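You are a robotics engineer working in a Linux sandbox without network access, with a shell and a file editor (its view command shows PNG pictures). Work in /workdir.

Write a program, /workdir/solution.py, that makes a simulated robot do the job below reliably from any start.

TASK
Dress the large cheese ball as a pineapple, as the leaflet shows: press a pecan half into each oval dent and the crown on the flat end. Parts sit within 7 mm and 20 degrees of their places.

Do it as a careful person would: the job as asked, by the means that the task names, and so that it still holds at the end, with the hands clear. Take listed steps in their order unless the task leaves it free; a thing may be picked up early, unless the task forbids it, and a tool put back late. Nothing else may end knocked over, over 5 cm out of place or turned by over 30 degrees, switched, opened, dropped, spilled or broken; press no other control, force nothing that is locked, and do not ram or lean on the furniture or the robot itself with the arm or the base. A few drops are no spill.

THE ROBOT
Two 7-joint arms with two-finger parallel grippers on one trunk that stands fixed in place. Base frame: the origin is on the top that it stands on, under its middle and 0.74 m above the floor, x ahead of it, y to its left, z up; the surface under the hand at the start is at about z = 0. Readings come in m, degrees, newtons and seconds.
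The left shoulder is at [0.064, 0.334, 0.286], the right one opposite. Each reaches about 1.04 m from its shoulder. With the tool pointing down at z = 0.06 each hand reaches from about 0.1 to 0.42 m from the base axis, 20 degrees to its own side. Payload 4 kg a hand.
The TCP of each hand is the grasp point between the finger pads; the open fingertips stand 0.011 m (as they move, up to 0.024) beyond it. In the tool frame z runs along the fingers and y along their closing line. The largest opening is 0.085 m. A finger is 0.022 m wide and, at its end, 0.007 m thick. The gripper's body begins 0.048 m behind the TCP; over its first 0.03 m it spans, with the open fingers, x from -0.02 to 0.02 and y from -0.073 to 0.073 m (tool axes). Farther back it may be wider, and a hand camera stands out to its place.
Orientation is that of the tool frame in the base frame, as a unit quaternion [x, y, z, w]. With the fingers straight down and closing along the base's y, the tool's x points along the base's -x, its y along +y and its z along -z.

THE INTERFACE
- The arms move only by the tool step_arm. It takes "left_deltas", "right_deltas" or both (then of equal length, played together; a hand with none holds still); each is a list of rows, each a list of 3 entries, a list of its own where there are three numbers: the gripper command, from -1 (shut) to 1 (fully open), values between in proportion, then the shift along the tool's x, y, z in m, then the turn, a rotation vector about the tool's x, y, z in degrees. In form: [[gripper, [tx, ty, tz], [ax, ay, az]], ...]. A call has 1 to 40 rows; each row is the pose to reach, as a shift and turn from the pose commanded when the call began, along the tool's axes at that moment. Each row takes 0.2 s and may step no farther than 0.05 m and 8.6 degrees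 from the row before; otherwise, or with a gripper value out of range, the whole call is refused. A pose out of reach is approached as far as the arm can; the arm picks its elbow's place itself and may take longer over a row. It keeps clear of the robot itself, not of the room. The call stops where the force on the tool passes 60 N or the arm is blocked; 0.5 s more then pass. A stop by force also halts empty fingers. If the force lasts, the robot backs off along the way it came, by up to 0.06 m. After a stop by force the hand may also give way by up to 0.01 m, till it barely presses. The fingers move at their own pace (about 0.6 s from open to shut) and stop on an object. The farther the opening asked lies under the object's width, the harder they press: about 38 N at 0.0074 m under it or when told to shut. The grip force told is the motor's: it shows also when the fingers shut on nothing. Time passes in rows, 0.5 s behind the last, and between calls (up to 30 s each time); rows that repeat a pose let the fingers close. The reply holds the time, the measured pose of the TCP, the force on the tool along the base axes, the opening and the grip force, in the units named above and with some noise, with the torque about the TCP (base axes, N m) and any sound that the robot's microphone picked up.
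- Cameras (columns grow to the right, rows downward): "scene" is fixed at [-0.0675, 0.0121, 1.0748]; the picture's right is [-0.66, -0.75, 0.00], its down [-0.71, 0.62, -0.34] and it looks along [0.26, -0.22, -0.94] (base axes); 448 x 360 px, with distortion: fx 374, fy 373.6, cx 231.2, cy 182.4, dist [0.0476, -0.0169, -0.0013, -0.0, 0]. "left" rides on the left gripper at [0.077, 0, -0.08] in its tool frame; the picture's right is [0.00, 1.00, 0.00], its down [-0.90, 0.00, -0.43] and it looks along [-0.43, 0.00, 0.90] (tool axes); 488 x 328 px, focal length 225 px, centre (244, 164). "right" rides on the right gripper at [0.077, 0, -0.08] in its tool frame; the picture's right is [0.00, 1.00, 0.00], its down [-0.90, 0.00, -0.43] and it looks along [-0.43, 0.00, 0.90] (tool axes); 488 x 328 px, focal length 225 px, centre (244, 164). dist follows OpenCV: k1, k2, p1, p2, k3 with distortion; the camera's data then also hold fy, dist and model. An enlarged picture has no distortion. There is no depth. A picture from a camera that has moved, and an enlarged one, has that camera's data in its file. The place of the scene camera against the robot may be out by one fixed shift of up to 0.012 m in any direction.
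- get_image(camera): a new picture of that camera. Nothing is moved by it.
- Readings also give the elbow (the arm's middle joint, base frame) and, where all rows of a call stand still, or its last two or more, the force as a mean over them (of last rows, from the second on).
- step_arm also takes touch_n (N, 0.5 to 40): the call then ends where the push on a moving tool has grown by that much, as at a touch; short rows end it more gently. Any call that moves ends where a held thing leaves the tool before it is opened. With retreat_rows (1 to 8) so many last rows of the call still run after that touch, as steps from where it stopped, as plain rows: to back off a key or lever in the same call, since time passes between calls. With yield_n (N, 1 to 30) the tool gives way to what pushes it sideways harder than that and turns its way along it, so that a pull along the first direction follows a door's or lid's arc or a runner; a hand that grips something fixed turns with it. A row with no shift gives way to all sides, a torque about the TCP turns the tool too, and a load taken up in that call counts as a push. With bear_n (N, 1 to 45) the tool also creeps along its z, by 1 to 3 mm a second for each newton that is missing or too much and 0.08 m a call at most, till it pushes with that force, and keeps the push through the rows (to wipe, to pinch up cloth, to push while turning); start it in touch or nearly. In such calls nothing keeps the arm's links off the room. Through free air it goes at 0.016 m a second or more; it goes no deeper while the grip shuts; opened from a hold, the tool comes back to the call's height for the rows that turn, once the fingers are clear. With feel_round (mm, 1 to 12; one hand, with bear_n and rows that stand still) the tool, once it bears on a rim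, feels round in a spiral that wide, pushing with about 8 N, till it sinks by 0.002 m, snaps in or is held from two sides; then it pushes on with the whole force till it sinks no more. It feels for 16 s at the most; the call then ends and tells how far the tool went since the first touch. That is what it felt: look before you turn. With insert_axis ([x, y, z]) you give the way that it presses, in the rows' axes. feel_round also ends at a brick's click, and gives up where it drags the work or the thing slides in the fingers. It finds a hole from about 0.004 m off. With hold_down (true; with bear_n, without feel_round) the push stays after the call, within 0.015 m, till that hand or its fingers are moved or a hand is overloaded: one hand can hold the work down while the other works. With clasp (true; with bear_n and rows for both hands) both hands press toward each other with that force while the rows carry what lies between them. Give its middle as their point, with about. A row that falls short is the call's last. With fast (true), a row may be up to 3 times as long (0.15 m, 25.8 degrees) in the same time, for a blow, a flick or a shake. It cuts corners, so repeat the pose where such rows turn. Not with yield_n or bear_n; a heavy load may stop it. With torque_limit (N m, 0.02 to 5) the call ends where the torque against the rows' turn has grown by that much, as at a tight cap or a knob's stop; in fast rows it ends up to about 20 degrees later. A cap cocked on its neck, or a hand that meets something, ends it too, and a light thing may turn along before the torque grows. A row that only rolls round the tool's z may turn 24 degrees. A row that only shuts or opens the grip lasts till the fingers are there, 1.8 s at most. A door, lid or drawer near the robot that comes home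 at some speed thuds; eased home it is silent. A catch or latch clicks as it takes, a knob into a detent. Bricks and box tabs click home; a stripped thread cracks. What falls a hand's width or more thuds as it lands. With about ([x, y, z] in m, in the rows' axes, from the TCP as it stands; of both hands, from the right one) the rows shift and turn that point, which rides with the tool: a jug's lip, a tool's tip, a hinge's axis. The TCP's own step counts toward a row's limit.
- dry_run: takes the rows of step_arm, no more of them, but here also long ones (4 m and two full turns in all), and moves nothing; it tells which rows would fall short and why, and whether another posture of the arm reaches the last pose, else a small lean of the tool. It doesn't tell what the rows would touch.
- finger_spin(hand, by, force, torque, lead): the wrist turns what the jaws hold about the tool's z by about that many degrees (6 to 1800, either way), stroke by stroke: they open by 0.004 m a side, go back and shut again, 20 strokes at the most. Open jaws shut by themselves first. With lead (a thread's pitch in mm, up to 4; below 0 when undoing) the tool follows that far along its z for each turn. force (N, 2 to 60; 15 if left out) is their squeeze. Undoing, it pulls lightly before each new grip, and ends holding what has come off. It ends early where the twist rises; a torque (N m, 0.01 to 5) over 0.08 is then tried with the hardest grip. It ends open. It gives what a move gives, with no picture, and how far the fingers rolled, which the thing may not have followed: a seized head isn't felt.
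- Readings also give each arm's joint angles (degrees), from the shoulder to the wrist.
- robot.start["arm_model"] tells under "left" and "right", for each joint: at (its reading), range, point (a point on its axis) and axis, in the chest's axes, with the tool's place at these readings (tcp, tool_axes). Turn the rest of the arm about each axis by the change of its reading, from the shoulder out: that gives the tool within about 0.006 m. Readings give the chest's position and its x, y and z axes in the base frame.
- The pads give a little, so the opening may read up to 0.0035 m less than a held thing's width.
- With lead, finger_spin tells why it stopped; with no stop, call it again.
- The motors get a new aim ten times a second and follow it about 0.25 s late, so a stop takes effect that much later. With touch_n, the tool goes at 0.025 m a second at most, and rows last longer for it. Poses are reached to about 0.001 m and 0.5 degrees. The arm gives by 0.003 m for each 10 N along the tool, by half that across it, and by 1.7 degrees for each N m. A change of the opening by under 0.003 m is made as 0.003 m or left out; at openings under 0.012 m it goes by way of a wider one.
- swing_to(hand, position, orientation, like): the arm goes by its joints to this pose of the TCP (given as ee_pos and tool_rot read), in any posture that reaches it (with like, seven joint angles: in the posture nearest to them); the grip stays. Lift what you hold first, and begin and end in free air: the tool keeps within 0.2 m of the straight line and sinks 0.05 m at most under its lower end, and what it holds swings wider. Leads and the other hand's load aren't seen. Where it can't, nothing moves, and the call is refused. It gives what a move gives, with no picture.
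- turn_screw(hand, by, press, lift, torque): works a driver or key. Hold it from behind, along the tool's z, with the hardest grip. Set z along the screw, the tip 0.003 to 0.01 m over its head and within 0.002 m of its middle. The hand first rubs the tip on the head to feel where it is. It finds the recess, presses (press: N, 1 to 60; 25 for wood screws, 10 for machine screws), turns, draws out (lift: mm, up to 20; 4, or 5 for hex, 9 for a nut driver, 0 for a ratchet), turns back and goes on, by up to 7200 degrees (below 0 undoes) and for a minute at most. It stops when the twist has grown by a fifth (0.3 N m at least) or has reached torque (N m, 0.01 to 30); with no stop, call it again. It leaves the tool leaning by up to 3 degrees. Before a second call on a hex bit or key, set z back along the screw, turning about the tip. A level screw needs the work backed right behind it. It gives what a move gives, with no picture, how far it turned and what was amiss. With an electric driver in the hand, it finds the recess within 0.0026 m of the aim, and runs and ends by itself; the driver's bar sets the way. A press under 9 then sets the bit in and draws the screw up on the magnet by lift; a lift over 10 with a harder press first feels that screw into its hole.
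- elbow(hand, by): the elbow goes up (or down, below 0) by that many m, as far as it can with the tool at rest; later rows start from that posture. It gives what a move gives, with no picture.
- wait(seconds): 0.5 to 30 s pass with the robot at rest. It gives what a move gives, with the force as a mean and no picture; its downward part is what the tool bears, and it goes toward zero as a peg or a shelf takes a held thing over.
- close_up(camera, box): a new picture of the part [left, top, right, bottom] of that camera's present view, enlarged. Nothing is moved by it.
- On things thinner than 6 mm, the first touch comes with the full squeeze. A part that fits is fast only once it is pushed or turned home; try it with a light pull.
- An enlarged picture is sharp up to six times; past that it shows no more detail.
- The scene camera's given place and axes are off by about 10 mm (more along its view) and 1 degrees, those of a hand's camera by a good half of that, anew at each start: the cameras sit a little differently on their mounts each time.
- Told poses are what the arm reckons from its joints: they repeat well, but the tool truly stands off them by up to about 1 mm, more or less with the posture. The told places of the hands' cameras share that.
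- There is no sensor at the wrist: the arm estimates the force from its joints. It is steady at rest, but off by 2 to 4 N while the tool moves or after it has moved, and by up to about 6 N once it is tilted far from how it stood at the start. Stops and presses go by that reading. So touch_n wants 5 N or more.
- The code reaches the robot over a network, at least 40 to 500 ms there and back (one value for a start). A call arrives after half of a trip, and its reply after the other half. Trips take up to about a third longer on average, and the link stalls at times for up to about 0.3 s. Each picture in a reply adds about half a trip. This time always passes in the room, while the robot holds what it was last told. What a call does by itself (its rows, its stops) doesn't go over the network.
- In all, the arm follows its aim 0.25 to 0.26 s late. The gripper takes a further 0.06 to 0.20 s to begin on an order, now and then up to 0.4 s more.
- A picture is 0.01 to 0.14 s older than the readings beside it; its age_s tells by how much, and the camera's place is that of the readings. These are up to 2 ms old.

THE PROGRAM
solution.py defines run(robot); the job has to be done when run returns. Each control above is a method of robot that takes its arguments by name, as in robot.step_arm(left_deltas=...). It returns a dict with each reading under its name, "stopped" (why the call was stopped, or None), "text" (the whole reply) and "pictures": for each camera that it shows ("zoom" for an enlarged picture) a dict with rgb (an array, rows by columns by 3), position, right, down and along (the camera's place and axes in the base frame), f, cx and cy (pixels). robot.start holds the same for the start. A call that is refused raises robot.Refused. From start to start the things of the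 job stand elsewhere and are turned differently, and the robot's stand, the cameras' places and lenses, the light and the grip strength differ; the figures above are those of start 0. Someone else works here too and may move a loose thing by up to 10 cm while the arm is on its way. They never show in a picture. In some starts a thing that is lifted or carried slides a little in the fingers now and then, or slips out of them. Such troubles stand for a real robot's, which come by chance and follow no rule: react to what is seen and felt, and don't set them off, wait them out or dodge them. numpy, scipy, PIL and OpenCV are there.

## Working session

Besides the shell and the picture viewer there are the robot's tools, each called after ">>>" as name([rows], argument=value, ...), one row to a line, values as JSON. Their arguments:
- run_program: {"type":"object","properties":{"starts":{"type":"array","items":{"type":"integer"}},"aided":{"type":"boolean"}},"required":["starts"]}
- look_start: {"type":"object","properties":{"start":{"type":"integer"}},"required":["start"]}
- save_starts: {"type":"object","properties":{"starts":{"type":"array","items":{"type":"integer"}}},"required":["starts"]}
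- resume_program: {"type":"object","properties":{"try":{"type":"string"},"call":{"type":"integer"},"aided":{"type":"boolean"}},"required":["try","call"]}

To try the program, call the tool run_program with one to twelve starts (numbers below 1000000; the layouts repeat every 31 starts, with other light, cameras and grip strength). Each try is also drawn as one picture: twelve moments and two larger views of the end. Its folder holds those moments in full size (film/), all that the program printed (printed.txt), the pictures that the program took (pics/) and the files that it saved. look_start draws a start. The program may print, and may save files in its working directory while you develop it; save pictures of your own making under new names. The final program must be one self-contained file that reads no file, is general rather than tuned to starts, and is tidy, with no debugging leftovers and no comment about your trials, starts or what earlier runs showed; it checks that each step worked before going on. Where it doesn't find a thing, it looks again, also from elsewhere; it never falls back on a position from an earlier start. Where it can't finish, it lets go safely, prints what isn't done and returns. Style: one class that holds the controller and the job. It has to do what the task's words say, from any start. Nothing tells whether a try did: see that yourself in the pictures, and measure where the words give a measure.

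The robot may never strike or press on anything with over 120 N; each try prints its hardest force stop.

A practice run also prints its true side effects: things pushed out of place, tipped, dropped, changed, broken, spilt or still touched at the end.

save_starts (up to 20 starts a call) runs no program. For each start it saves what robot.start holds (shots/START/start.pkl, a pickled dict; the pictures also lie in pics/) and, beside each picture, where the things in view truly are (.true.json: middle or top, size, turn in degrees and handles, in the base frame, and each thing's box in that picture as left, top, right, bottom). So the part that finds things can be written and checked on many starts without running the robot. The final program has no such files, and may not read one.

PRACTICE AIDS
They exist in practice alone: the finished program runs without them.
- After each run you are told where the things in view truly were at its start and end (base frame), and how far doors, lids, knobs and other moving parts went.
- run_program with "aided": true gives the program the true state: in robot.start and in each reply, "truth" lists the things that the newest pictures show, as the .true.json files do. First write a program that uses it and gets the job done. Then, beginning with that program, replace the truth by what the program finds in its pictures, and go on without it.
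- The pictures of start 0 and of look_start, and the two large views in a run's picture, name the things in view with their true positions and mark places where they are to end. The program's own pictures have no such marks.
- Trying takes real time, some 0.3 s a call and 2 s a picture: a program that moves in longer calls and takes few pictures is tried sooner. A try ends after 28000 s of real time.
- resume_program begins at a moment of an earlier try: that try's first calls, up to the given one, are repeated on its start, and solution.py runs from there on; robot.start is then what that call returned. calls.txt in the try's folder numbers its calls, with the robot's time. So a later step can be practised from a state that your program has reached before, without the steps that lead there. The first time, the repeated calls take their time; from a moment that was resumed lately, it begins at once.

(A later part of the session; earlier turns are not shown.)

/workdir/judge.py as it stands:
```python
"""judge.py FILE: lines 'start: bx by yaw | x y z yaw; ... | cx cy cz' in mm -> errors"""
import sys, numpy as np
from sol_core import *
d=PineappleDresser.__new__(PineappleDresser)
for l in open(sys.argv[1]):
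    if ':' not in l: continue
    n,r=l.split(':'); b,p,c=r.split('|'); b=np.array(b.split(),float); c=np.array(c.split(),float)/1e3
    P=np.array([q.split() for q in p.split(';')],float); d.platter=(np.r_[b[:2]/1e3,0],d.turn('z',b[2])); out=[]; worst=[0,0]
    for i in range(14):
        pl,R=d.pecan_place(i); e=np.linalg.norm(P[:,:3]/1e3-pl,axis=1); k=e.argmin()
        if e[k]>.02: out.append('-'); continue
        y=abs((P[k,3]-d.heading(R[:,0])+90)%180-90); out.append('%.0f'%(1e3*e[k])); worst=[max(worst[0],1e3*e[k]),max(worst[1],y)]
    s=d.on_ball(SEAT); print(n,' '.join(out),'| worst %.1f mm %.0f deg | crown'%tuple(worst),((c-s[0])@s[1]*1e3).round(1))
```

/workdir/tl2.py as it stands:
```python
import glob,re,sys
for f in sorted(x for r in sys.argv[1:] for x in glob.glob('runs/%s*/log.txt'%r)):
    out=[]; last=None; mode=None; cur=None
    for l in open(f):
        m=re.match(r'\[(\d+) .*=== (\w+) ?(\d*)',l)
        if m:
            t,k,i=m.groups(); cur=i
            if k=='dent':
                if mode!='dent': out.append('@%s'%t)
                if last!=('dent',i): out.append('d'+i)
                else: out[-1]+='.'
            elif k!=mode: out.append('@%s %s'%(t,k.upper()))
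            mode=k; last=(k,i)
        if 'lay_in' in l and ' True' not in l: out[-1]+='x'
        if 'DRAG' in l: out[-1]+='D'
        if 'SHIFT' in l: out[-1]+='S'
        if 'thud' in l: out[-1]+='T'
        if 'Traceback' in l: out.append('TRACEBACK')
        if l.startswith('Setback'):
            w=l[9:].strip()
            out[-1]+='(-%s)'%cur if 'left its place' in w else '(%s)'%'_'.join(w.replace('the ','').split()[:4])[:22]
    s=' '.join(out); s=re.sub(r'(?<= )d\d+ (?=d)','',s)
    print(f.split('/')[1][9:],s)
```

>>> run_program(starts=[112,113,114,115,116,117,118,119,120,121,122,123])

```text
start 112: the program ran to its end; ended at 2786 s after 1574 calls; force stops 1, the hardest at 60 N; side effects: none; picture: runs/071_start112/film.png
truly, at the start (base frame, m): large cheese ball middle [0.367, -0.208, 0.029], turned -91.0 degrees; pecan half middle [0.364, 0.021, 0.013], turned 141.0 degrees; pecan half middle [0.506, 0.056, 0.005], turned 124.0 degrees; pecan half middle [0.448, -0.54, 0.005], turned 106.0 degrees; pecan half middle [0.343, 0.159, 0.013], turned 77.0 degrees; pecan half middle [0.315, -0.419, 0.005], turned -171.0 degrees; pecan half middle [0.211, -0.227, 0.005], turned -151.0 degrees; pecan half middle [0.635, -0.537, 0.005], turned -73.0 degrees; pecan half middle [0.54, 0.186, 0.005], turned -75.0 degrees; pecan half middle [0.159, -0.338, 0.005], turned 30.0 degrees; pecan half middle [0.474, 0.141, 0.005], turned 55.0 degrees; pecan half middle [0.161, -0.158, 0.005], turned 9.0 degrees; pecan half middle [0.298, 0.259, 0.005], turned -110.0 degrees; pecan half middle [0.251, -0.54, 0.009], turned 17.0 degrees; pineapple crown middle [0.576, -0.536, 0.05], turned 174.0 degrees; pecan board middle [0.34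, -0.53, 0.004], turned -90.0 degrees
truly, at the end (base frame, m): large cheese ball middle [0.366, -0.208, 0.029], turned -91.0 degrees; pecan half middle [0.339, -0.158, 0.057], turned 88.0 degrees; pecan half middle [0.341, -0.116, 0.051], turned 84.0 degrees; pecan half middle [0.394, -0.16, 0.057], turned 90.0 degrees; pecan half middle [0.367, -0.095, 0.048], turned 89.0 degrees; pecan half middle [0.367, -0.138, 0.059], turned 89.0 degrees; pecan half middle [0.315, -0.138, 0.043], turned -97.0 degrees; pecan half middle [0.42, -0.14, 0.041], turned 95.0 degrees; pecan half middle [0.396, -0.118, 0.05], turned -86.0 degrees; pecan half middle [0.394, -0.203, 0.055], turned -93.0 degrees; pecan half middle [0.419, -0.183, 0.045], turned 88.0 degrees; pecan half middle [0.366, -0.223, 0.056], turned 89.0 degrees; pecan half middle [0.315, -0.18, 0.046], turned -89.0 degrees; pecan half middle [0.366, -0.181, 0.061], turned -90.0 degrees; pecan half middle [0.34, -0.203, 0.056], turned -89.0 degrees; pineapple crown middle [0.366, -0.309, 0.052], turned -155.0 degrees
filled 14 crowned True t 2786.3

start 113: the program ran to its end; ended at 2202 s after 1398 calls; force stops 0; side effects: none; picture: runs/071_start113/film.png
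truly, at the start (base frame, m): large cheese ball middle [0.334, -0.158, 0.029], turned -89.0 degrees; pecan half middle [0.34, 0.079, 0.005], turned -59.0 degrees; pecan half middle [0.258, 0.309, 0.005], turned -21.0 degrees; pecan half middle [0.339, -0.63, 0.005], turned 154.0 degrees; pecan half middle [0.245, 0.157, 0.013], turned 44.0 degrees; pecan half middle [0.204, -0.345, 0.009], turned 111.0 degrees; pecan half middle [0.49, 0.224, 0.005], turned 3.0 degrees; pecan half middle [0.484, -0.489, 0.005], turned -154.0 degrees; pecan half middle [0.193, -0.1, 0.005], turned -45.0 degrees; pecan half middle [0.148, -0.267, 0.005], turned 3.0 degrees; pecan half middle [0.198, 0.221, 0.013], turned 117.0 degrees; pecan half middle [0.143, -0.194, 0.005], turned 168.0 degrees; pecan half middle [0.408, 0.148, 0.005], turned -53.0 degrees; pecan half middle [0.308, -0.493, 0.013], turned -37.0 degrees; pineapple crown middle [0.422, -0.402, 0.05], turned 76.0 degrees; leaflet middle [0.596, -0.187, 0.133], turned -90.0 degrees
truly, at the end (base frame, m): large cheese ball middle [0.332, -0.158, 0.029], turned -90.0 degrees; pecan half middle [0.36, -0.153, 0.055], turned -92.0 degrees; pecan half middle [0.384, -0.089, 0.042], turned 96.0 degrees; pecan half middle [0.36, -0.067, 0.05], turned 95.0 degrees; pecan half middle [0.332, -0.089, 0.059], turned -90.0 degrees; pecan half middle [0.359, -0.111, 0.057], turned -89.0 degrees; pecan half middle [0.28, -0.132, 0.046], turned 92.0 degrees; pecan half middle [0.306, -0.154, 0.056], turned -88.0 degrees; pecan half middle [0.333, -0.175, 0.056], turned -90.0 degrees; pecan half middle [0.385, -0.131, 0.045], turned 89.0 degrees; pecan half middle [0.28, -0.089, 0.043], turned -95.0 degrees; pecan half middle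 [0.332, -0.132, 0.061], turned 90.0 degrees; pecan half middle [0.306, -0.067, 0.051], turned 86.0 degrees; pecan half middle [0.305, -0.111, 0.057], turned -90.0 degrees; pecan half middle [0.331, -0.046, 0.048], turned -90.0 degrees; pineapple crown middle [0.334, -0.26, 0.05], turned -2.0 degrees
filled 14 crowned True t 2201.9

start 114: the program ran to its end; ended at 2432 s after 1684 calls; force stops 0; side effects: none; picture: runs/071_start114/film.png
truly, at the start (base frame, m): large cheese ball middle [0.344, -0.152, 0.029], turned -93.0 degrees; pecan half middle [0.136, -0.121, 0.005], turned 143.0 degrees; pecan half middle [0.201, 0.128, 0.013], turned -120.0 degrees; pecan half middle [0.346, -0.417, 0.013], turned 97.0 degrees; pecan half middle [0.21, 0.289, 0.009], turned 98.0 degrees; pecan half middle [0.182, -0.355, 0.005], turned 32.0 degrees; pecan half middle [0.517, 0.121, 0.005], turned 15.0 degrees; pecan half middle [0.321, -0.55, 0.013], turned -21.0 degrees; pecan half middle [0.141, -0.181, 0.005], turned 26.0 degrees; pecan half middle [0.356, -0.5, 0.013], turned -132.0 degrees; pecan half middle [0.127, -0.051, 0.005], turned -85.0 degrees; pecan half middle [0.244, -0.656, 0.005], turned 132.0 degrees; pecan half middle [0.345, 0.328, 0.005], turned 147.0 degrees; pecan half middle [0.415, -0.393, 0.005], turned 166.0 degrees; pineapple crown middle [0.579, -0.482, 0.05], turned -143.0 degrees; pecan board middle [0.29, -0.48, 0.004], turned -90.0 degrees
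truly, at the end (base frame, m): large cheese ball middle [0.345, -0.15, 0.029], turned -93.0 degrees; pecan half middle [0.318, -0.146, 0.055], turned -91.0 degrees; pecan half middle [0.294, -0.122, 0.046], turned -92.0 degrees; pecan half middle [0.352, -0.036, 0.047], turned -93.0 degrees; pecan half middle [0.373, -0.147, 0.055], turned 85.0 degrees; pecan half middle [0.32, -0.102, 0.057], turned 86.0 degrees; pecan half middle [0.295, -0.081, 0.042], turned -99.0 degrees; pecan half middle [0.376, -0.104, 0.057], turned -92.0 degrees; pecan half middle [0.35, -0.078, 0.059], turned 87.0 degrees; pecan half middle [0.376, -0.06, 0.05], turned 92.0 degrees; pecan half middle [0.345, -0.166, 0.056], turned -93.0 degrees; pecan half middle [0.4, -0.085, 0.043], turned 93.0 degrees; pecan half middle [0.348, -0.123, 0.061], turned -93.0 degrees; pecan half middle [0.398, -0.128, 0.045], turned -94.0 degrees; pecan half middle [0.323, -0.061, 0.051], turned -98.0 degrees; pineapple crown middle [0.341, -0.252, 0.052], turned 151.0 degrees
filled 14 crowned True t 2432.3

start 115: the program ran to its end; ended at 2572 s after 1707 calls; force stops 0; side effects: none; picture: runs/071_start115/film.png
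truly, at the start (base frame, m): large cheese ball middle [0.387, -0.225, 0.029], turned -88.0 degrees; pecan half middle [0.242, -0.197, 0.005], turned 121.0 degrees; pecan half middle [0.292, -0.585, 0.013], turned -11.0 degrees; pecan half middle [0.417, 0.175, 0.005], turned 58.0 degrees; pecan half middle [0.424, -0.675, 0.005], turned -7.0 degrees; pecan half middle [0.242, -0.105, 0.005], turned 162.0 degrees; pecan half middle [0.188, -0.615, 0.005], turned 30.0 degrees; pecan half middle [0.305, 0.085, 0.013], turned 170.0 degrees; pecan half middle [0.351, -0.533, 0.013], turned -99.0 degrees; pecan half middle [0.421, 0.266, 0.005], turned -82.0 degrees; pecan half middle [0.31, -0.441, 0.013], turned -56.0 degrees; pecan half middle [0.132, -0.123, 0.005], turned 18.0 degrees; pecan half middle [0.286, -0.7, 0.005], turned -102.0 degrees; pecan half middle [0.406, 0.03, 0.005], turned 169.0 degrees; pecan half middle [0.239, -0.258, 0.005], turned 4.0 degrees; pineapple crown middle [0.469, -0.548, 0.05], turned 76.0 degrees
truly, at the end (base frame, m): large cheese ball middle [0.385, -0.224, 0.029], turned -88.0 degrees; pecan half middle [0.331, -0.158, 0.042], turned -94.0 degrees; pecan half middle [0.356, -0.177, 0.057], turned 91.0 degrees; pecan half middle [0.383, -0.154, 0.059], turned 92.0 degrees; pecan half middle [0.383, -0.112, 0.048], turned 92.0 degrees; pecan half middle [0.357, -0.131, 0.05], turned 87.0 degrees; pecan half middle [0.412, -0.175, 0.057], turned 92.0 degrees; pecan half middle [0.413, -0.219, 0.055], turned 90.0 degrees; pecan half middle [0.437, -0.197, 0.045], turned -90.0 degrees; pecan half middle [0.384, -0.199, 0.061], turned -89.0 degrees; pecan half middle [0.436, -0.155, 0.042], turned -82.0 degrees; pecan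 half middle [0.358, -0.221, 0.056], turned 94.0 degrees; pecan half middle [0.386, -0.241, 0.056], turned -89.0 degrees; pecan half middle [0.411, -0.133, 0.05], turned -83.0 degrees; pecan half middle [0.332, -0.2, 0.045], turned -87.0 degrees; pineapple crown middle [0.39, -0.325, 0.052], turned 132.0 degrees
filled 14 crowned True t 2572.4

start 116: the program ran to its end; ended at 2549 s after 1502 calls; force stops 0; side effects: none; picture: runs/071_start116/film.png
truly, at the start (base frame, m): large cheese ball middle [0.329, -0.171, 0.029], turned -85.0 degrees; pecan half middle [0.331, 0.054, 0.005], turned 180.0 degrees; pecan half middle [0.152, -0.277, 0.005], turned 16.0 degrees; pecan half middle [0.238, 0.362, 0.005], turned -150.0 degrees; pecan half middle [0.318, 0.134, 0.009], turned 155.0 degrees; pecan half middle [0.476, -0.42, 0.005], turned 117.0 degrees; pecan half middle [0.152, 0.093, 0.013], turned 72.0 degrees; pecan half middle [0.603, -0.445, 0.005], turned 73.0 degrees; pecan half middle [0.43, 0.083, 0.005], turned 41.0 degrees; pecan half middle [0.175, -0.193, 0.005], turned 111.0 degrees; pecan half middle [0.122, -0.141, 0.005], turned 90.0 degrees; pecan half middle [0.153, -0.072, 0.005], turned -128.0 degrees; pecan half middle [0.516, 0.134, 0.005], turned -99.0 degrees; pecan half middle [0.33, -0.593, 0.013], turned 119.0 degrees; pineapple crown middle [0.46, -0.526, 0.05], turned 87.0 degrees; leaflet middle [0.578, -0.159, 0.133], turned -92.0 degrees
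truly, at the end (base frame, m): large cheese ball middle [0.329, -0.17, 0.029], turned -86.0 degrees; pecan half middle [0.298, -0.124, 0.057], turned -86.0 degrees; pecan half middle [0.275, -0.149, 0.045], turned -84.0 degrees; pecan half middle [0.379, -0.139, 0.045], turned 94.0 degrees; pecan half middle [0.376, -0.097, 0.042], turned -80.0 degrees; pecan half middle [0.35, -0.077, 0.05], turned 100.0 degrees; pecan half middle [0.32, -0.057, 0.047], turned -86.0 degrees; pecan half middle [0.324, -0.101, 0.059], turned 95.0 degrees; pecan half middle [0.271, -0.105, 0.042], turned -91.0 degrees; pecan half middle [0.353, -0.12, 0.057], turned 95.0 degrees; pecan half middle [0.295, -0.082, 0.051], turned -90.0 degrees; pecan half middle [0.356, -0.162, 0.056], turned -88.0 degrees; pecan half middle [0.301, -0.167, 0.056], turned -84.0 degrees; pecan half middle [0.327, -0.143, 0.061], turned -86.0 degrees; pecan half middle [0.331, -0.186, 0.056], turned -86.0 degrees; pineapple crown middle [0.338, -0.272, 0.05], turned -179.0 degrees
filled 14 crowned True t 2548.4

start 117: the program ran to its end; ended at 2287 s after 1487 calls; force stops 0; side effects: none; picture: runs/071_start117/film.png
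truly, at the start (base frame, m): large cheese ball middle [0.379, -0.218, 0.029], turned -94.0 degrees; pecan half middle [0.413, 0.017, 0.005], turned 102.0 degrees; pecan half middle [0.33, -0.468, 0.013], turned 175.0 degrees; pecan half middle [0.617, 0.066, 0.005], turned -72.0 degrees; pecan half middle [0.521, -0.466, 0.005], turned 143.0 degrees; pecan half middle [0.308, 0.289, 0.005], turned 146.0 degrees; pecan half middle [0.294, -0.519, 0.013], turned -6.0 degrees; pecan half middle [0.375, 0.116, 0.009], turned -118.0 degrees; pecan half middle [0.467, -0.48, 0.005], turned -112.0 degrees; pecan half middle [0.454, 0.096, 0.005], turned 163.0 degrees; pecan half middle [0.305, 0.087, 0.013], turned -180.0 degrees; pecan half middle [0.331, 0.203, 0.009], turned 94.0 degrees; pineapple crown middle [0.498, -0.545, 0.05], turned -4.0 degrees; pecan board middle [0.336, -0.541, 0.004], turned -92.0 degrees; leaflet middle [0.623, -0.202, 0.133], turned -86.0 degrees; pecan board middle [0.28, 0.108, 0.004], turned -108.0 degrees
truly, at the end (base frame, m): large cheese ball middle [0.376, -0.217, 0.029], turned -94.0 degrees; pecan half middle [0.412, -0.13, 0.05], turned 91.0 degrees; pecan half middle [0.432, -0.195, 0.044], turned -95.0 degrees; pecan half middle [0.331, -0.142, 0.043], turned -100.0 degrees; pecan half middle [0.35, -0.167, 0.057], turned -95.0 degrees; pecan half middle [0.378, -0.19, 0.061], turned 86.0 degrees; pecan half middle [0.384, -0.103, 0.047], turned 86.0 degrees; pecan half middle [0.35, -0.21, 0.056], turned -92.0 degrees; pecan half middle [0.405, -0.213, 0.055], turned -96.0 degrees; pecan half middle [0.376, -0.234, 0.056], turned 87.0 degrees; pecan half middle [0.381, -0.147, 0.059], turned -94.0 degrees; pecan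 half middle [0.407, -0.172, 0.057], turned 87.0 degrees; pecan half middle [0.435, -0.151, 0.041], turned -88.0 degrees; pecan half middle [0.327, -0.188, 0.046], turned -93.0 degrees; pecan half middle [0.357, -0.124, 0.051], turned 81.0 degrees; pineapple crown middle [0.37, -0.317, 0.053], turned -29.0 degrees
filled 14 crowned True t 2286.5

start 118: the program ran to its end; ended at 2172 s after 1427 calls; force stops 0; side effects: none; picture: runs/071_start118/film.png
truly, at the start (base frame, m): large cheese ball middle [0.3, -0.149, 0.029], turned -99.0 degrees; pecan half middle [0.282, 0.09, 0.013], turned 87.0 degrees; pecan half middle [0.339, 0.097, 0.013], turned 58.0 degrees; pecan half middle [0.454, -0.268, 0.005], turned 102.0 degrees; pecan half middle [0.412, 0.078, 0.005], turned -16.0 degrees; pecan half middle [0.444, -0.479, 0.005], turned -114.0 degrees; pecan half middle [0.074, -0.109, 0.005], turned 40.0 degrees; pecan half middle [0.456, -0.405, 0.005], turned 4.0 degrees; pecan half middle [0.271, 0.314, 0.005], turned 133.0 degrees; pecan half middle [0.339, -0.37, 0.005], turned -172.0 degrees; pecan half middle [0.469, 0.154, 0.005], turned 63.0 degrees; pecan half middle [0.285, -0.5, 0.013], turned -57.0 degrees; pecan half middle [0.134, 0.25, 0.005], turned -79.0 degrees; pecan half middle [0.499, -0.577, 0.005], turned 95.0 degrees; pineapple crown middle [0.531, -0.436, 0.05], turned -137.0 degrees; leaflet middle [0.586, -0.16, 0.133], turned -90.0 degrees
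truly, at the end (base frame, m): large cheese ball middle [0.299, -0.147, 0.029], turned -98.0 degrees; pecan half middle [0.361, -0.088, 0.042], turned 87.0 degrees; pecan half middle [0.278, -0.096, 0.057], turned 80.0 degrees; pecan half middle [0.34, -0.062, 0.05], turned 87.0 degrees; pecan half middle [0.252, -0.115, 0.046], turned 83.0 degrees; pecan half middle [0.273, -0.139, 0.056], turned -96.0 degrees; pecan half middle [0.296, -0.164, 0.056], turned 81.0 degrees; pecan half middle [0.286, -0.054, 0.051], turned 76.0 degrees; pecan half middle [0.326, -0.146, 0.056], turned 80.0 degrees; pecan half middle [0.302, -0.122, 0.061], turned 82.0 degrees; pecan half middle [0.354, -0.129, 0.046], turned -99.0 degrees; pecan half middle [0.315, -0.037, 0.048], turned 81.0 degrees; pecan half middle [0.333, -0.104, 0.057], turned -98.0 degrees; pecan half middle [0.258, -0.073, 0.043], turned -104.0 degrees; pecan half middle [0.309, -0.079, 0.059], turned -99.0 degrees; pineapple crown middle [0.284, -0.248, 0.051], turned 113.0 degrees
filled 14 crowned True t 2171.8

start 119: the program ran to its end; ended at 2694 s after 1569 calls; force stops 0; side effects: none; picture: runs/071_start119/film.png
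truly, at the start (base frame, m): large cheese ball middle [0.272, -0.049, 0.029], turned 15.0 degrees; pecan half middle [0.429, 0.201, 0.005], turned -79.0 degrees; pecan half middle [0.319, -0.409, 0.013], turned 9.0 degrees; pecan half middle [0.491, 0.134, 0.005], turned -170.0 degrees; pecan half middle [0.417, -0.319, 0.005], turned -128.0 degrees; pecan half middle [0.272, 0.152, 0.013], turned 162.0 degrees; pecan half middle [0.36, -0.453, 0.013], turned -143.0 degrees; pecan half middle [0.384, 0.209, 0.013], turned 77.0 degrees; pecan half middle [0.551, -0.328, 0.005], turned -126.0 degrees; pecan half middle [0.179, 0.318, 0.005], turned -51.0 degrees; pecan half middle [0.47, -0.373, 0.005], turned -158.0 degrees; pecan half middle [0.512, -0.131, 0.005], turned 149.0 degrees; pecan half middle [0.391, -0.233, 0.005], turned 161.0 degrees; pecan half middle [0.345, 0.251, 0.013], turned -126.0 degrees; pecan half middle [0.47, -0.48, 0.005], turned 70.0 degrees; pineapple crown middle [0.615, -0.425, 0.05], turned -8.0 degrees
truly, at the end (base frame, m): large cheese ball middle [0.272, -0.05, 0.029], turned 15.0 degrees; pecan half middle [0.205, -0.069, 0.059], turned -165.0 degrees; pecan half middle [0.26, -0.107, 0.046], turned 16.0 degrees; pecan half middle [0.289, -0.047, 0.056], turned -165.0 degrees; pecan half middle [0.191, -0.017, 0.041], turned 21.0 degrees; pecan half middle [0.219, -0.037, 0.057], turned -164.0 degrees; pecan half middle [0.26, -0.026, 0.056], turned 13.0 degrees; pecan half middle [0.163, -0.08, 0.048], turned 15.0 degrees; pecan half middle [0.276, -0.077, 0.056], turned -163.0 degrees; pecan half middle [0.219, -0.119, 0.042], turned 9.0 degrees; pecan half middle [0.174, -0.047, 0.049], turned 20.0 degrees; pecan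 half middle [0.192, -0.099, 0.051], turned -170.0 degrees; pecan half middle [0.233, -0.006, 0.045], turned -166.0 degrees; pecan half middle [0.248, -0.057, 0.061], turned -165.0 degrees; pecan half middle [0.233, -0.088, 0.058], turned 14.0 degrees; pineapple crown middle [0.371, -0.022, 0.05], turned 82.0 degrees
filled 14 crowned True t 2694.1

start 120: the program ran to its end; ended at 2645 s after 1807 calls; force stops 0; side effects: none; picture: runs/071_start120/film.png
truly, at the start (base frame, m): large cheese ball middle [0.389, -0.227, 0.029], turned -97.0 degrees; pecan half middle [0.195, -0.113, 0.005], turned -106.0 degrees; pecan half middle [0.183, -0.186, 0.005], turned 153.0 degrees; pecan half middle [0.303, -0.013, 0.005], turned -179.0 degrees; pecan half middle [0.36, 0.094, 0.013], turned 14.0 degrees; pecan half middle [0.261, -0.713, 0.005], turned 169.0 degrees; pecan half middle [0.238, 0.027, 0.005], turned 92.0 degrees; pecan half middle [0.544, 0.094, 0.005], turned -60.0 degrees; pecan half middle [0.256, -0.577, 0.011], turned -141.0 degrees; pecan half middle [0.178, 0.095, 0.005], turned -23.0 degrees; pecan half middle [0.583, -0.501, 0.005], turned -132.0 degrees; pecan half middle [0.447, 0.237, 0.005], turned 134.0 degrees; pecan half middle [0.226, -0.18, 0.005], turned 83.0 degrees; pineapple crown middle [0.496, -0.509, 0.05], turned 88.0 degrees; leaflet middle [0.628, -0.204, 0.133], turned -91.0 degrees; pecan board middle [0.34, -0.53, 0.004], turned -90.0 degrees
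truly, at the end (base frame, m): large cheese ball middle [0.388, -0.226, 0.029], turned -97.0 degrees; pecan half middle [0.427, -0.139, 0.05], turned 88.0 degrees; pecan half middle [0.373, -0.131, 0.051], turned 78.0 degrees; pecan half middle [0.362, -0.219, 0.056], turned -95.0 degrees; pecan half middle [0.448, -0.165, 0.042], turned 89.0 degrees; pecan half middle [0.421, -0.181, 0.057], turned -95.0 degrees; pecan half middle [0.396, -0.158, 0.059], turned -97.0 degrees; pecan half middle [0.367, -0.176, 0.058], turned 83.0 degrees; pecan half middle [0.345, -0.152, 0.043], turned -103.0 degrees; pecan half middle [0.385, -0.247, 0.055], turned -96.0 degrees; pecan half middle [0.34, -0.196, 0.046], turned 84.0 degrees; pecan half middle [0.417, -0.225, 0.055], turned -99.0 degrees; pecan half middle [0.401, -0.114, 0.048], turned -97.0 degrees; pecan half middle [0.391, -0.2, 0.061], turned 83.0 degrees; pecan half middle [0.444, -0.206, 0.045], turned 82.0 degrees; pineapple crown middle [0.378, -0.327, 0.051], turned 6.0 degrees
filled 14 crowned True t 2644.9

start 121: the program ran to its end; ended at 2261 s after 1420 calls; force stops 0; side effects: none; picture: runs/071_start121/film.png
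truly, at the start (base frame, m): large cheese ball middle [0.302, -0.063, 0.029], turned 94.0 degrees; pecan half middle [0.332, -0.522, 0.005], turned -15.0 degrees; pecan half middle [0.182, 0.203, 0.013], turned -87.0 degrees; pecan half middle [0.29, -0.28, 0.009], turned -179.0 degrees; pecan half middle [0.235, 0.326, 0.013], turned 170.0 degrees; pecan half middle [0.344, -0.399, 0.013], turned 76.0 degrees; pecan half middle [0.325, 0.31, 0.013], turned -61.0 degrees; pecan half middle [0.447, -0.099, 0.005], turned 72.0 degrees; pecan half middle [0.45, 0.118, 0.005], turned -115.0 degrees; pecan half middle [0.24, -0.429, 0.013], turned -136.0 degrees; pecan half middle [0.197, 0.154, 0.009], turned 95.0 degrees; pecan half middle [0.118, -0.194, 0.005], turned -78.0 degrees; pecan half middle [0.392, 0.278, 0.005], turned -100.0 degrees; pecan half middle [0.432, -0.285, 0.005], turned -47.0 degrees; pineapple crown middle [0.428, -0.353, 0.05], turned -11.0 degrees; leaflet middle [0.586, -0.06, 0.133], turned -90.0 degrees
truly, at the end (base frame, m): large cheese ball middle [0.302, -0.064, 0.029], turned 95.0 degrees; pecan half middle [0.334, -0.109, 0.057], turned 94.0 degrees; pecan half middle [0.308, -0.135, 0.059], turned 95.0 degrees; pecan half middle [0.311, -0.175, 0.048], turned 95.0 degrees; pecan half middle [0.252, -0.094, 0.045], turned 93.0 degrees; pecan half middle [0.305, -0.092, 0.061], turned 95.0 degrees; pecan half middle [0.301, -0.048, 0.056], turned 94.0 degrees; pecan half middle [0.276, -0.07, 0.056], turned 92.0 degrees; pecan half middle [0.36, -0.129, 0.042], turned 89.0 degrees; pecan half middle [0.337, -0.152, 0.05], turned -90.0 degrees; pecan half middle [0.255, -0.137, 0.042], turned 101.0 degrees; pecan half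 middle [0.282, -0.157, 0.05], turned -80.0 degrees; pecan half middle [0.357, -0.086, 0.045], turned 96.0 degrees; pecan half middle [0.331, -0.067, 0.055], turned -83.0 degrees; pecan half middle [0.279, -0.113, 0.057], turned -85.0 degrees; pineapple crown middle [0.294, 0.038, 0.05], turned -170.0 degrees
filled 14 crowned True t 2260.7

start 122: the program ran to its end; ended at 2406 s after 1598 calls; force stops 0; side effects: none; picture: runs/071_start122/film.png
truly, at the start (base frame, m): large cheese ball middle [0.267, -0.224, 0.029], turned -92.0 degrees; pecan half middle [0.089, -0.079, 0.005], turned -22.0 degrees; pecan half middle [0.276, -0.696, 0.005], turned -147.0 degrees; pecan half middle [0.347, 0.252, 0.005], turned 53.0 degrees; pecan half middle [0.052, -0.41, 0.005], turned 165.0 degrees; pecan half middle [0.302, 0.07, 0.013], turned 175.0 degrees; pecan half middle [0.346, -0.601, 0.009], turned -83.0 degrees; pecan half middle [0.369, 0.147, 0.009], turned 23.0 degrees; pecan half middle [0.217, -0.52, 0.013], turned 126.0 degrees; pecan half middle [0.401, 0.051, 0.005], turned -59.0 degrees; pecan half middle [0.049, -0.594, 0.005], turned 1.0 degrees; pecan half middle [0.406, -0.213, 0.005], turned 9.0 degrees; pecan half middle [0.076, -0.154, 0.005], turned -65.0 degrees; pecan half middle [0.407, -0.083, 0.005], turned 72.0 degrees; pecan half middle [0.102, -0.597, 0.005], turned 147.0 degrees; pineapple crown middle [0.398, -0.488, 0.05], turned -146.0 degrees
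truly, at the end (base frame, m): large cheese ball middle [0.267, -0.223, 0.029], turned -92.0 degrees; pecan half middle [0.215, -0.194, 0.045], turned -91.0 degrees; pecan half middle [0.294, -0.219, 0.056], turned -94.0 degrees; pecan half middle [0.267, -0.195, 0.061], turned 88.0 degrees; pecan half middle [0.32, -0.199, 0.045], turned -93.0 degrees; pecan half middle [0.266, -0.237, 0.056], turned -92.0 degrees; pecan half middle [0.216, -0.152, 0.042], turned 82.0 degrees; pecan half middle [0.27, -0.108, 0.047], turned 88.0 degrees; pecan half middle [0.24, -0.216, 0.056], turned 90.0 degrees; pecan half middle [0.269, -0.153, 0.059], turned -92.0 degrees; pecan half middle [0.297, -0.133, 0.051], turned 93.0 degrees; pecan half middle [0.321, -0.156, 0.042], turned -86.0 degrees; pecan half middle [0.296, -0.176, 0.057], turned -91.0 degrees; pecan half middle [0.241, -0.174, 0.057], turned 87.0 degrees; pecan half middle [0.242, -0.131, 0.05], turned 83.0 degrees; pineapple crown middle [0.263, -0.324, 0.051], turned 154.0 degrees
filled 14 crowned True t 2405.6

start 123: the program ran to its end; ended at 2537 s after 1566 calls; force stops 0; side effects: none; picture: runs/071_start123/film.png
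truly, at the start (base frame, m): large cheese ball middle [0.389, -0.213, 0.029], turned -87.0 degrees; pecan half middle [0.24, -0.184, 0.005], turned 165.0 degrees; pecan half middle [0.469, -0.522, 0.005], turned -113.0 degrees; pecan half middle [0.355, -0.543, 0.013], turned 13.0 degrees; pecan half middle [0.546, 0.112, 0.005], turned 63.0 degrees; pecan half middle [0.203, -0.577, 0.009], turned -116.0 degrees; pecan half middle [0.454, 0.058, 0.005], turned -152.0 degrees; pecan half middle [0.188, -0.269, 0.005], turned -177.0 degrees; pecan half middle [0.233, -0.114, 0.005], turned 43.0 degrees; pecan half middle [0.46, -0.657, 0.005], turned -78.0 degrees; pecan half middle [0.447, 0.163, 0.005], turned 172.0 degrees; pecan half middle [0.248, -0.507, 0.013], turned -177.0 degrees; pecan half middle [0.358, 0.054, 0.009], turned 101.0 degrees; pecan half middle [0.242, -0.333, 0.005], turned 53.0 degrees; pineapple crown middle [0.59, -0.543, 0.05], turned 16.0 degrees; leaflet middle [0.624, -0.223, 0.133], turned -87.0 degrees
truly, at the end (base frame, m): large cheese ball middle [0.388, -0.211, 0.029], turned -87.0 degrees; pecan half middle [0.41, -0.12, 0.051], turned -81.0 degrees; pecan half middle [0.437, -0.141, 0.042], turned -80.0 degrees; pecan half middle [0.389, -0.228, 0.056], turned -87.0 degrees; pecan half middle [0.439, -0.184, 0.045], turned 92.0 degrees; pecan half middle [0.384, -0.141, 0.059], turned 93.0 degrees; pecan half middle [0.335, -0.189, 0.046], turned -86.0 degrees; pecan half middle [0.382, -0.099, 0.048], turned -86.0 degrees; pecan half middle [0.358, -0.166, 0.057], turned -88.0 degrees; pecan half middle [0.36, -0.209, 0.055], turned 96.0 degrees; pecan half middle [0.415, -0.205, 0.055], turned -89.0 degrees;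 pecan half middle [0.387, -0.185, 0.061], turned -87.0 degrees; pecan half middle [0.356, -0.12, 0.05], turned -92.0 degrees; pecan half middle [0.413, -0.163, 0.057], turned 94.0 degrees; pecan half middle [0.332, -0.146, 0.042], turned 87.0 degrees; pineapple crown middle [0.395, -0.313, 0.05], turned 1.0 degrees
filled 14 crowned True t 2536.6
```

```bash
cd /workdir; cat src/*.py > solution.py; python3 tl2.py 071
```

```text
112 @62 d0x(right_hand_did_not). d1. d3.(fingers_closed_on_noth). d5. d6.... d7. d8. d9. d10. d13. @1655 FIRM @2087 CROWN @2199 FIRM @2624 CROWN @2665 LOOK_OVER
113 @63 d0. d9. d11. d13.x @1236 FIRM @1615 CROWN @1704 FIRM @2074 CROWN @2102 LOOK_OVER
114 @54 d0(fingers_closed_on_noth).. d1. d7.. d8x d9. d10.(it_is_not_under).(it_slipped_out_of)... d12.x d13. @1332 FIRM(-1)(-3) @1670 d1(pecan_is_not_home).(pecan_is_not_home). d3(pecan_is_not_home). @1880 CROWN @1964 FIRM @2309 CROWN @2332 LOOK_OVER
115 @57 d12x(it_slipped_out_of)... d13.. @1203 FIRM(-7)(pecan_is_not_home)(-9) @1555 d7.. d8. d9.x @1956 CROWN(it_is_not_where)S @2089 FIRM @2440 CROWN @2473 LOOK_OVER
116 @61 d0. d3..(fingers_closed_on_noth). d8.(it_slipped_out_of). d9.. d10. d11. d12. d13. @1494 FIRM @1897 CROWN @2003 FIRM @2409 CROWN @2439 LOOK_OVER
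117 @55 d1. d3. d7. d12.x d13.xx @1268 FIRM(-5) @1643 d5(its_shape_is_not). @1699 CROWN @1783 FIRM @2155 CROWN @2177 LOOK_OVER
118 @59 d2. d11.x d13. @1179 FIRM @1559 CROWN @1652 FIRM @2028 CROWN @2060 LOOK_OVER
119 @63 d0. d7xx d8x d9.. d11x d12x d13. @1343 FIRM(-5) @1742 d5(its_shape_is_not).(its_shape_is_not).(its_shape_is_not).. @2004 CROWN @2105 FIRM @2533 CROWN @2570 LOOK_OVER
120 @52 d1(fingers_closed_on_noth). d2.(fingers_met_something.).. d7.. d9x d10. d11.x d12. d13. @1305 FIRM(-7)(-8) @1644 d7...... d8 @1960 CROWNS @2129 FIRM(pecan_is_not_home) @2487 d2 @2517 CROWN @2543 LOOK_OVER
121 @57 d2. d4. d5. d12. d13x @1331 FIRM @1696 CROWN @1788 FIRM @2149 CROWN @2175 LOOK_OVER
122 @50 d1. d5. d8(it_is_not_where). d10.... d11. d12.. d13.. @1349 FIRM(-7) @1694 d7. @1831 CROWN @1911 FIRM @2266 CROWN @2295 LOOK_OVER
123 @60 d4. d9x d10.x d13(fingers_closed_on_noth).(it_is_not_where)..x @1326 FIRM(pecan_is_not_home) @1736 d11.. @1898 CROWN @1991 FIRM @2380 CROWN @2423 LOOK_OVER
```

```bash
cd /workdir; cat > e071.txt <<'E'
112: 366 -208 -91 | 339 -158 57 88;341 -116 51 84;394 -160 57 90;367 -95 48 89;367 -138 59 89;315 -138 43 -97;420 -140 41 95;396 -118 50 -86;394 -203 55 -93;419 -183 45 88;366 -223 56 89;315 -180 46 -89;366 -181 61 -90;340 -203 56 -89 | 366 -309 52
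113: 332 -158 -90 | 360 -153 55 -92;384 -89 42 96;360 -67 50 95;332 -89 59 -90;359 -111 57 -89;280 -132 46 92;306 -154 56 -88;333 -175 56 -90;385 -131 45 89;280 -89 43 -95;332 -132 61 90;306 -67 51 86;305 -111 57 -90;331 -46 48 -90 | 334 -260 50
114: 345 -150 -93 | 318 -146 55 -91;294 -122 46 -92;352 -36 47 -93;373 -147 55 85;320 -102 57 86;295 -81 42 -99;376 -104 57 -92;350 -78 59 87;376 -60 50 92;345 -166 56 -93;400 -85 43 93;348 -123 61 -93;398 -128 45 -94;323 -61 51 -98 | 341 -252 52
115: 385 -224 -88 | 331 -158 42 -94;356 -177 57 91;383 -154 59 92;383 -112 48 92;357 -131 50 87;412 -175 57 92;413 -219 55 90;437 -197 45 -90;384 -199 61 -89;436 -155 42 -82;358 -221 56 94;386 -241 56 -89;411 -133 50 -83;332 -200 45 -87 | 390 -325 52
116: 329 -170 -86 | 298 -124 57 -86;275 -149 45 -84;379 -139 45 94;376 -97 42 -80;350 -77 50 100;320 -57 47 -86;324 -101 59 95;271 -105 42 -91;353 -120 57 95;295 -82 51 -90;356 -162 56 -88;301 -167 56 -84;327 -143 61 -86;331 -186 56 -86 | 338 -272 50
117: 376 -217 -94 | 412 -130 50 91;432 -195 44 -95;331 -142 43 -100;350 -167 57 -95;378 -190 61 86;384 -103 47 86;350 -210 56 -92;405 -213 55 -96;376 -234 56 87;381 -147 59 -94;407 -172 57 87;435 -151 41 -88;327 -188 46 -93;357 -124 51 81 | 370 -317 53
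118: 299 -147 -98 | 361 -88 42 87;278 -96 57 80;340 -62 50 87;252 -115 46 83;273 -139 56 -96;296 -164 56 81;286 -54 51 76;326 -146 56 80;302 -122 61 82;354 -129 46 -99;315 -37 48 81;333 -104 57 -98;258 -73 43 -104;309 -79 59 -99 | 284 -248 51
119: 272 -50 15 | 205 -69 59 -165;260 -107 46 16;289 -47 56 -165;191 -17 41 21;219 -37 57 -164;260 -26 56 13;163 -80 48 15;276 -77 56 -163;219 -119 42 9;174 -47 49 20;192 -99 51 -170;233 -6 45 -166;248 -57 61 -165;233 -88 58 14 | 371 -22 50
120: 388 -226 -97 | 427 -139 50 88;373 -131 51 78;362 -219 56 -95;448 -165 42 89;421 -181 57 -95;396 -158 59 -97;367 -176 58 83;345 -152 43 -103;385 -247 55 -96;340 -196 46 84;417 -225 55 -99;401 -114 48 -97;391 -200 61 83;444 -206 45 82 | 378 -327 51
121: 302 -64 95 | 334 -109 57 94;308 -135 59 95;311 -175 48 95;252 -94 45 93;305 -92 61 95;301 -48 56 94;276 -70 56 92;360 -129 42 89;337 -152 50 -90;255 -137 42 101;282 -157 50 -80;357 -86 45 96;331 -67 55 -83;279 -113 57 -85 | 294 38 50
122: 267 -223 -92 | 215 -194 45 -91;294 -219 56 -94;267 -195 61 88;320 -199 45 -93;266 -237 56 -92;216 -152 42 82;270 -108 47 88;240 -216 56 90;269 -153 59 -92;297 -133 51 93;321 -156 42 -86;296 -176 57 -91;241 -174 57 87;242 -131 50 83 | 263 -324 51
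123: 388 -211 -87 | 410 -120 51 -81;437 -141 42 -80;389 -228 56 -87;439 -184 45 92;384 -141 59 93;335 -189 46 -86;382 -99 48 -86;358 -166 57 -88;360 -209 55 96;415 -205 55 -89;387 -185 61 -87;356 -120 50 -92;413 -163 57 94;332 -146 42 87 | 395 -313 50
E
python3 judge.py e071.txt; grep -B8 -A3 "did not arrive" runs/071_start112/log.txt | cut -c1-200
```

```text
112 2 2 2 2 2 3 2 1 2 2 2 2 3 1 | worst 2.7 mm 1 deg | crown [-1.5  1.8 48. ]
113 1 1 1 1 0 0 2 1 2 2 3 1 1 1 | worst 2.7 mm 1 deg | crown [ 0.7  2.  47.8]
114 2 4 2 3 2 0 1 2 2 2 2 1 0 3 | worst 4.1 mm 0 deg | crown [-1.   1.3 48.9]
115 0 2 1 2 2 1 1 0 2 5 2 2 2 1 | worst 4.9 mm 1 deg | crown [-1.5  1.5 48.1]
116 2 1 2 2 1 1 2 1 2 1 2 2 2 2 | worst 2.5 mm 1 deg | crown [ 0.9  1.9 48.2]
117 2 2 1 3 1 3 3 1 3 3 4 0 4 4 | worst 4.0 mm 1 deg | crown [-2.8  1.  47.8]
118 1 1 1 1 1 1 1 0 2 2 1 0 2 1 | worst 2.4 mm 1 deg | crown [-0.1 -0.8 48.4]
119 1 2 2 2 1 1 2 1 5 1 2 1 3 2 | worst 4.5 mm 0 deg | crown [ 1.2  1.4 48.6]
120 1 0 4 2 2 1 2 1 2 3 3 2 1 0 | worst 4.1 mm 1 deg | crown [-0.4  2.4 47.9]
121 3 3 1 1 0 1 1 2 2 1 2 2 2 2 | worst 3.0 mm 1 deg | crown [ 0.9 -0.9 48.1]
122 3 2 3 4 1 1 1 2 1 2 2 3 1 3 | worst 3.8 mm 0 deg | crown [-0.6 -0.5 47.6]
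123 1 2 0 1 0 1 1 1 1 3 2 1 2 2 | worst 2.9 mm 1 deg | crown [ 0.8  1.7 48. ]
[62 c30 p16] === dent 0
[62 c30 p16] inspect pecan [0.301 0.253 0.008] hints 12
[72 c35 p19]    -> [0.2978 0.2597 0.0046] yaw -110 tilt 0 flat True mis 0.18 [1, 1] true None
[72 c35 p19] take right cost 0.0 gap 0.0060 w 0.0181 tilt 0 clear 0.060 
[76 c36 p19] park left
    lifted dev [-0.2 -0.5  0.4] F [-0.8  1.1 -1.4] w 0.0168 gf 9.1 
[125 c61 p21]    press right None lean 0 F0 1.2 0.7:0.6 0.7:0.7 -0.0:1.7 -0.6:1.7 -1.4:1.7 -2.2:1.5 -2.5:0.8
[128 c63 p22]    lay_in 0 None [-0.6  0.2] w 0.0211
Setback: the right hand did not arrive: stopped in row 7 (right hand): the force on the tool passed its limit at 60 N (the readings are from after the stop); the commanded pose is now the measured one
recover dev [0. 0. 0.] F [ 0.5  0.6 -0.6] w 0.0211 gf 0.1 stopped in row 7 (right hand): the force on the tool passed its limit at 60 N (the readings are from after the stop); the commanded pose is no
[131 c65 p22] locate_platter
[133 c67 p23]    match True [0. 0. 0.]
```

```bash
cd /workdir; for s in 114 115 120 123; do echo S$s; grep -B3 "not home" runs/071_start$s/log.txt | cut -c1-140; done; sed -n '/=== dent 5/,$p' runs/071_start119/log.txt | sed -n '/\[174/,/\[2004/p' | grep -E "inspect|->|Setb|take" | cut -c1-130
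```

```text
S114
[1692 c1168 p257]    -> [ 0.3509 -0.0782  0.0585] yaw 87 tilt 9 flat True mis 0.65 [1, 1, 1] true None
[1711 c1179 p257]    press left 0.5 lean 0 F0 -0.7 2.9:-0.3 1.9:-0.2 0.9:0.0 1.0:-0.0 0.6:2.5 0.5:3.0 0.5:4.6
[1716 c1183 p258]    in 1 False err [-5.1  2.2  0. ] yaw 1 mis 0.18 gr 1.000
Setback: the pecan is not home in its dent.
--
[1735 c1200 p268]    -> [ 0.3508 -0.0779  0.0588] yaw 88 tilt 9 flat True mis 0.45 [1, 1, 1] true None
[1753 c1211 p268]    press left 0.0 lean 0 F0 -0.9 2.8:0.2 2.0:-0.3 0.7:-0.8 0.8:-0.8 0.0:0.8 0.0:1.9 0.0:4.2
[1758 c1215 p269]    in 1 False err [-4.9  2.1  0. ] yaw 0 mis 0.18 gr 1.000
Setback: the pecan is not home in its dent.
--
[1808 c1254 p284]    -> [ 0.3534 -0.0355  0.0469] yaw -93 tilt 23 flat True mis 0.48 [1, 1, 1] true None
[1828 c1266 p284]    press left 0.4 lean 0 F0 -3.7 3.0:0.0 1.4:0.9 1.4:0.8 0.5:1.2 0.4:2.9 0.4:3.1 0.4:5.5
[1833 c1270 p285]    in 3 False err [-4.8  2.1  0. ] yaw -0 mis 0.18 gr 1.000
Setback: the pecan is not home in its dent.
S115
[1402 c948 p205]    in 8 True err [-0.2 -0.2  0. ] yaw -0 mis 0.17 gr 1.000
[1416 c957 p205]    press left 0.5 lean 0 F0 0.5 3.3:0.0 2.1:0.7 2.1:0.5 1.1:0.0 0.7:1.4 0.6:2.9 0.5:7.1
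[1420 c961 p206]    in 8 False 
Setback: the pecan is not home in its dent.
S120
[2174 c1480 p316]    in 2 True err [ 4.4 -2.5  0. ] yaw 1 mis 0.18 gr 1.000
[2189 c1490 p316]    press right -0.3 lean 0 F0 1.7 2.2:0.0 1.3:0.2 1.3:0.4 -0.1:0.8 -0.1:0.8 -0.2:3.0 -0.3:7.1
[2193 c1494 p317]    in 2 False err [ 4.5 -2.7  0. ] yaw 1 mis 0.20 gr 1.000
Setback: the pecan is not home in its dent.
S123
[1649 c1033 p208]    in 11 True err [ 0.3 -1.7  0. ] yaw -1 mis 0.18 gr 1.000
[1665 c1042 p208]    press left 1.1 lean 0 F0 2.2 3.3:0.0 2.2:0.2 1.4:0.9 1.4:0.9 1.2:2.9 1.2:3.2 1.1:4.9
[1670 c1046 p209]    in 11 False 
Setback: the pecan is not home in its dent.
[1742 c1035 p216] inspect pecan [ 0.237 -0.095  0.057] hints 1
Setback: its shape is not seen clearly.
[1769 c1052 p226] inspect pecan [ 0.239 -0.095  0.057] hints 1
Setback: its shape is not seen clearly.
[1796 c1069 p236] inspect pecan [ 0.239 -0.095  0.057] hints 1
Setback: its shape is not seen clearly.
[1902 c1122 p256] inspect pecan [ 0.241 -0.096  0.055] hints 1
[1914 c1128 p259]    -> [ 0.2355 -0.097   0.0544] yaw 1 tilt 17 flat True mis 0.38 [1, 1] true None
[1914 c1128 p259] take right cost 4.6 gap 0.0030 w 0.0303 tilt 10 clear 0.059 
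[1941 c1141 p260] inspect pecan [ 0.38  -0.2    0.006] hints 1
[1947 c1146 p263]    -> [ 0.3789 -0.1999  0.0046] yaw -178 tilt 0 flat True mis 0.24 [1, 1] true None
[1947 c1146 p263] take right cost 0.0 gap 0.0060 w 0.0181 tilt 6 clear 0.053 
```

```bash
cd /workdir && ls && wc -l solution.py src/*.py && cat src/*.py | diff - solution.py && echo same && diff -r src src_071 && echo same071
```

```text
M0.npy
ballhist.py
base.py
blk.py
blob.py
cal.py
cal2.py
cal3.py
cal4.py
colours.py
creep.py
crownerr.py
crownfit.py
cst.py
dev1.py
dev10.py
dev11.py
dev12.py
dev13.py
dev14.py
dev16.py
dev17.py
dev18.py
dev19.py
dev2.py
dev20.py
dev21.py
dev3.py
dev4.py
dev5.py
dev6.py
dev7.py
dev8.py
dev9.py
dev_base.py
dev_exp.py
dev_log.py
dev_x.py
e.py
e068.txt
e071.txt
e66.py
e67.py
e68.py
e69.py
ed.py
groove.py
ground.py
hist.py
hist2.py
insp.py
judge.py
kinds.py
lay.py
leans.py
leans2.py
loop5.py
meas.py
mk.sh
mkinsp.py
mon.py
mon2.py
mon3.py
note.py
note.txt
note_old.txt
o2.txt
off.py
pics
plot_layouts.py
reach.py
recon.py
recon2.py
runs
shots
sol_core.py
sol_new.py
solution.py
src
src_044
src_051
src_055
src_056
src_057
src_064
src_065
src_066
src_067
src_068
src_069
src_071
start0
t.py
t108.py
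t2.py
t3.py
t68.py
t69.py
tcrown.py
tdrag.py
tl.py
tl2.py
tools.py
track.py
tri.py
trough.py
v
  1958 solution.py
   104 src/00_head.py
    29 src/05_init.py
   509 src/10_motion.py
   124 src/20_views.py
   211 src/25_scene.py
    88 src/28_table.py
   182 src/30_pecans.py
   230 src/40_handling.py
   477 src/50_job.py
     4 src/90_run.py
  3916 total
same
same071
```

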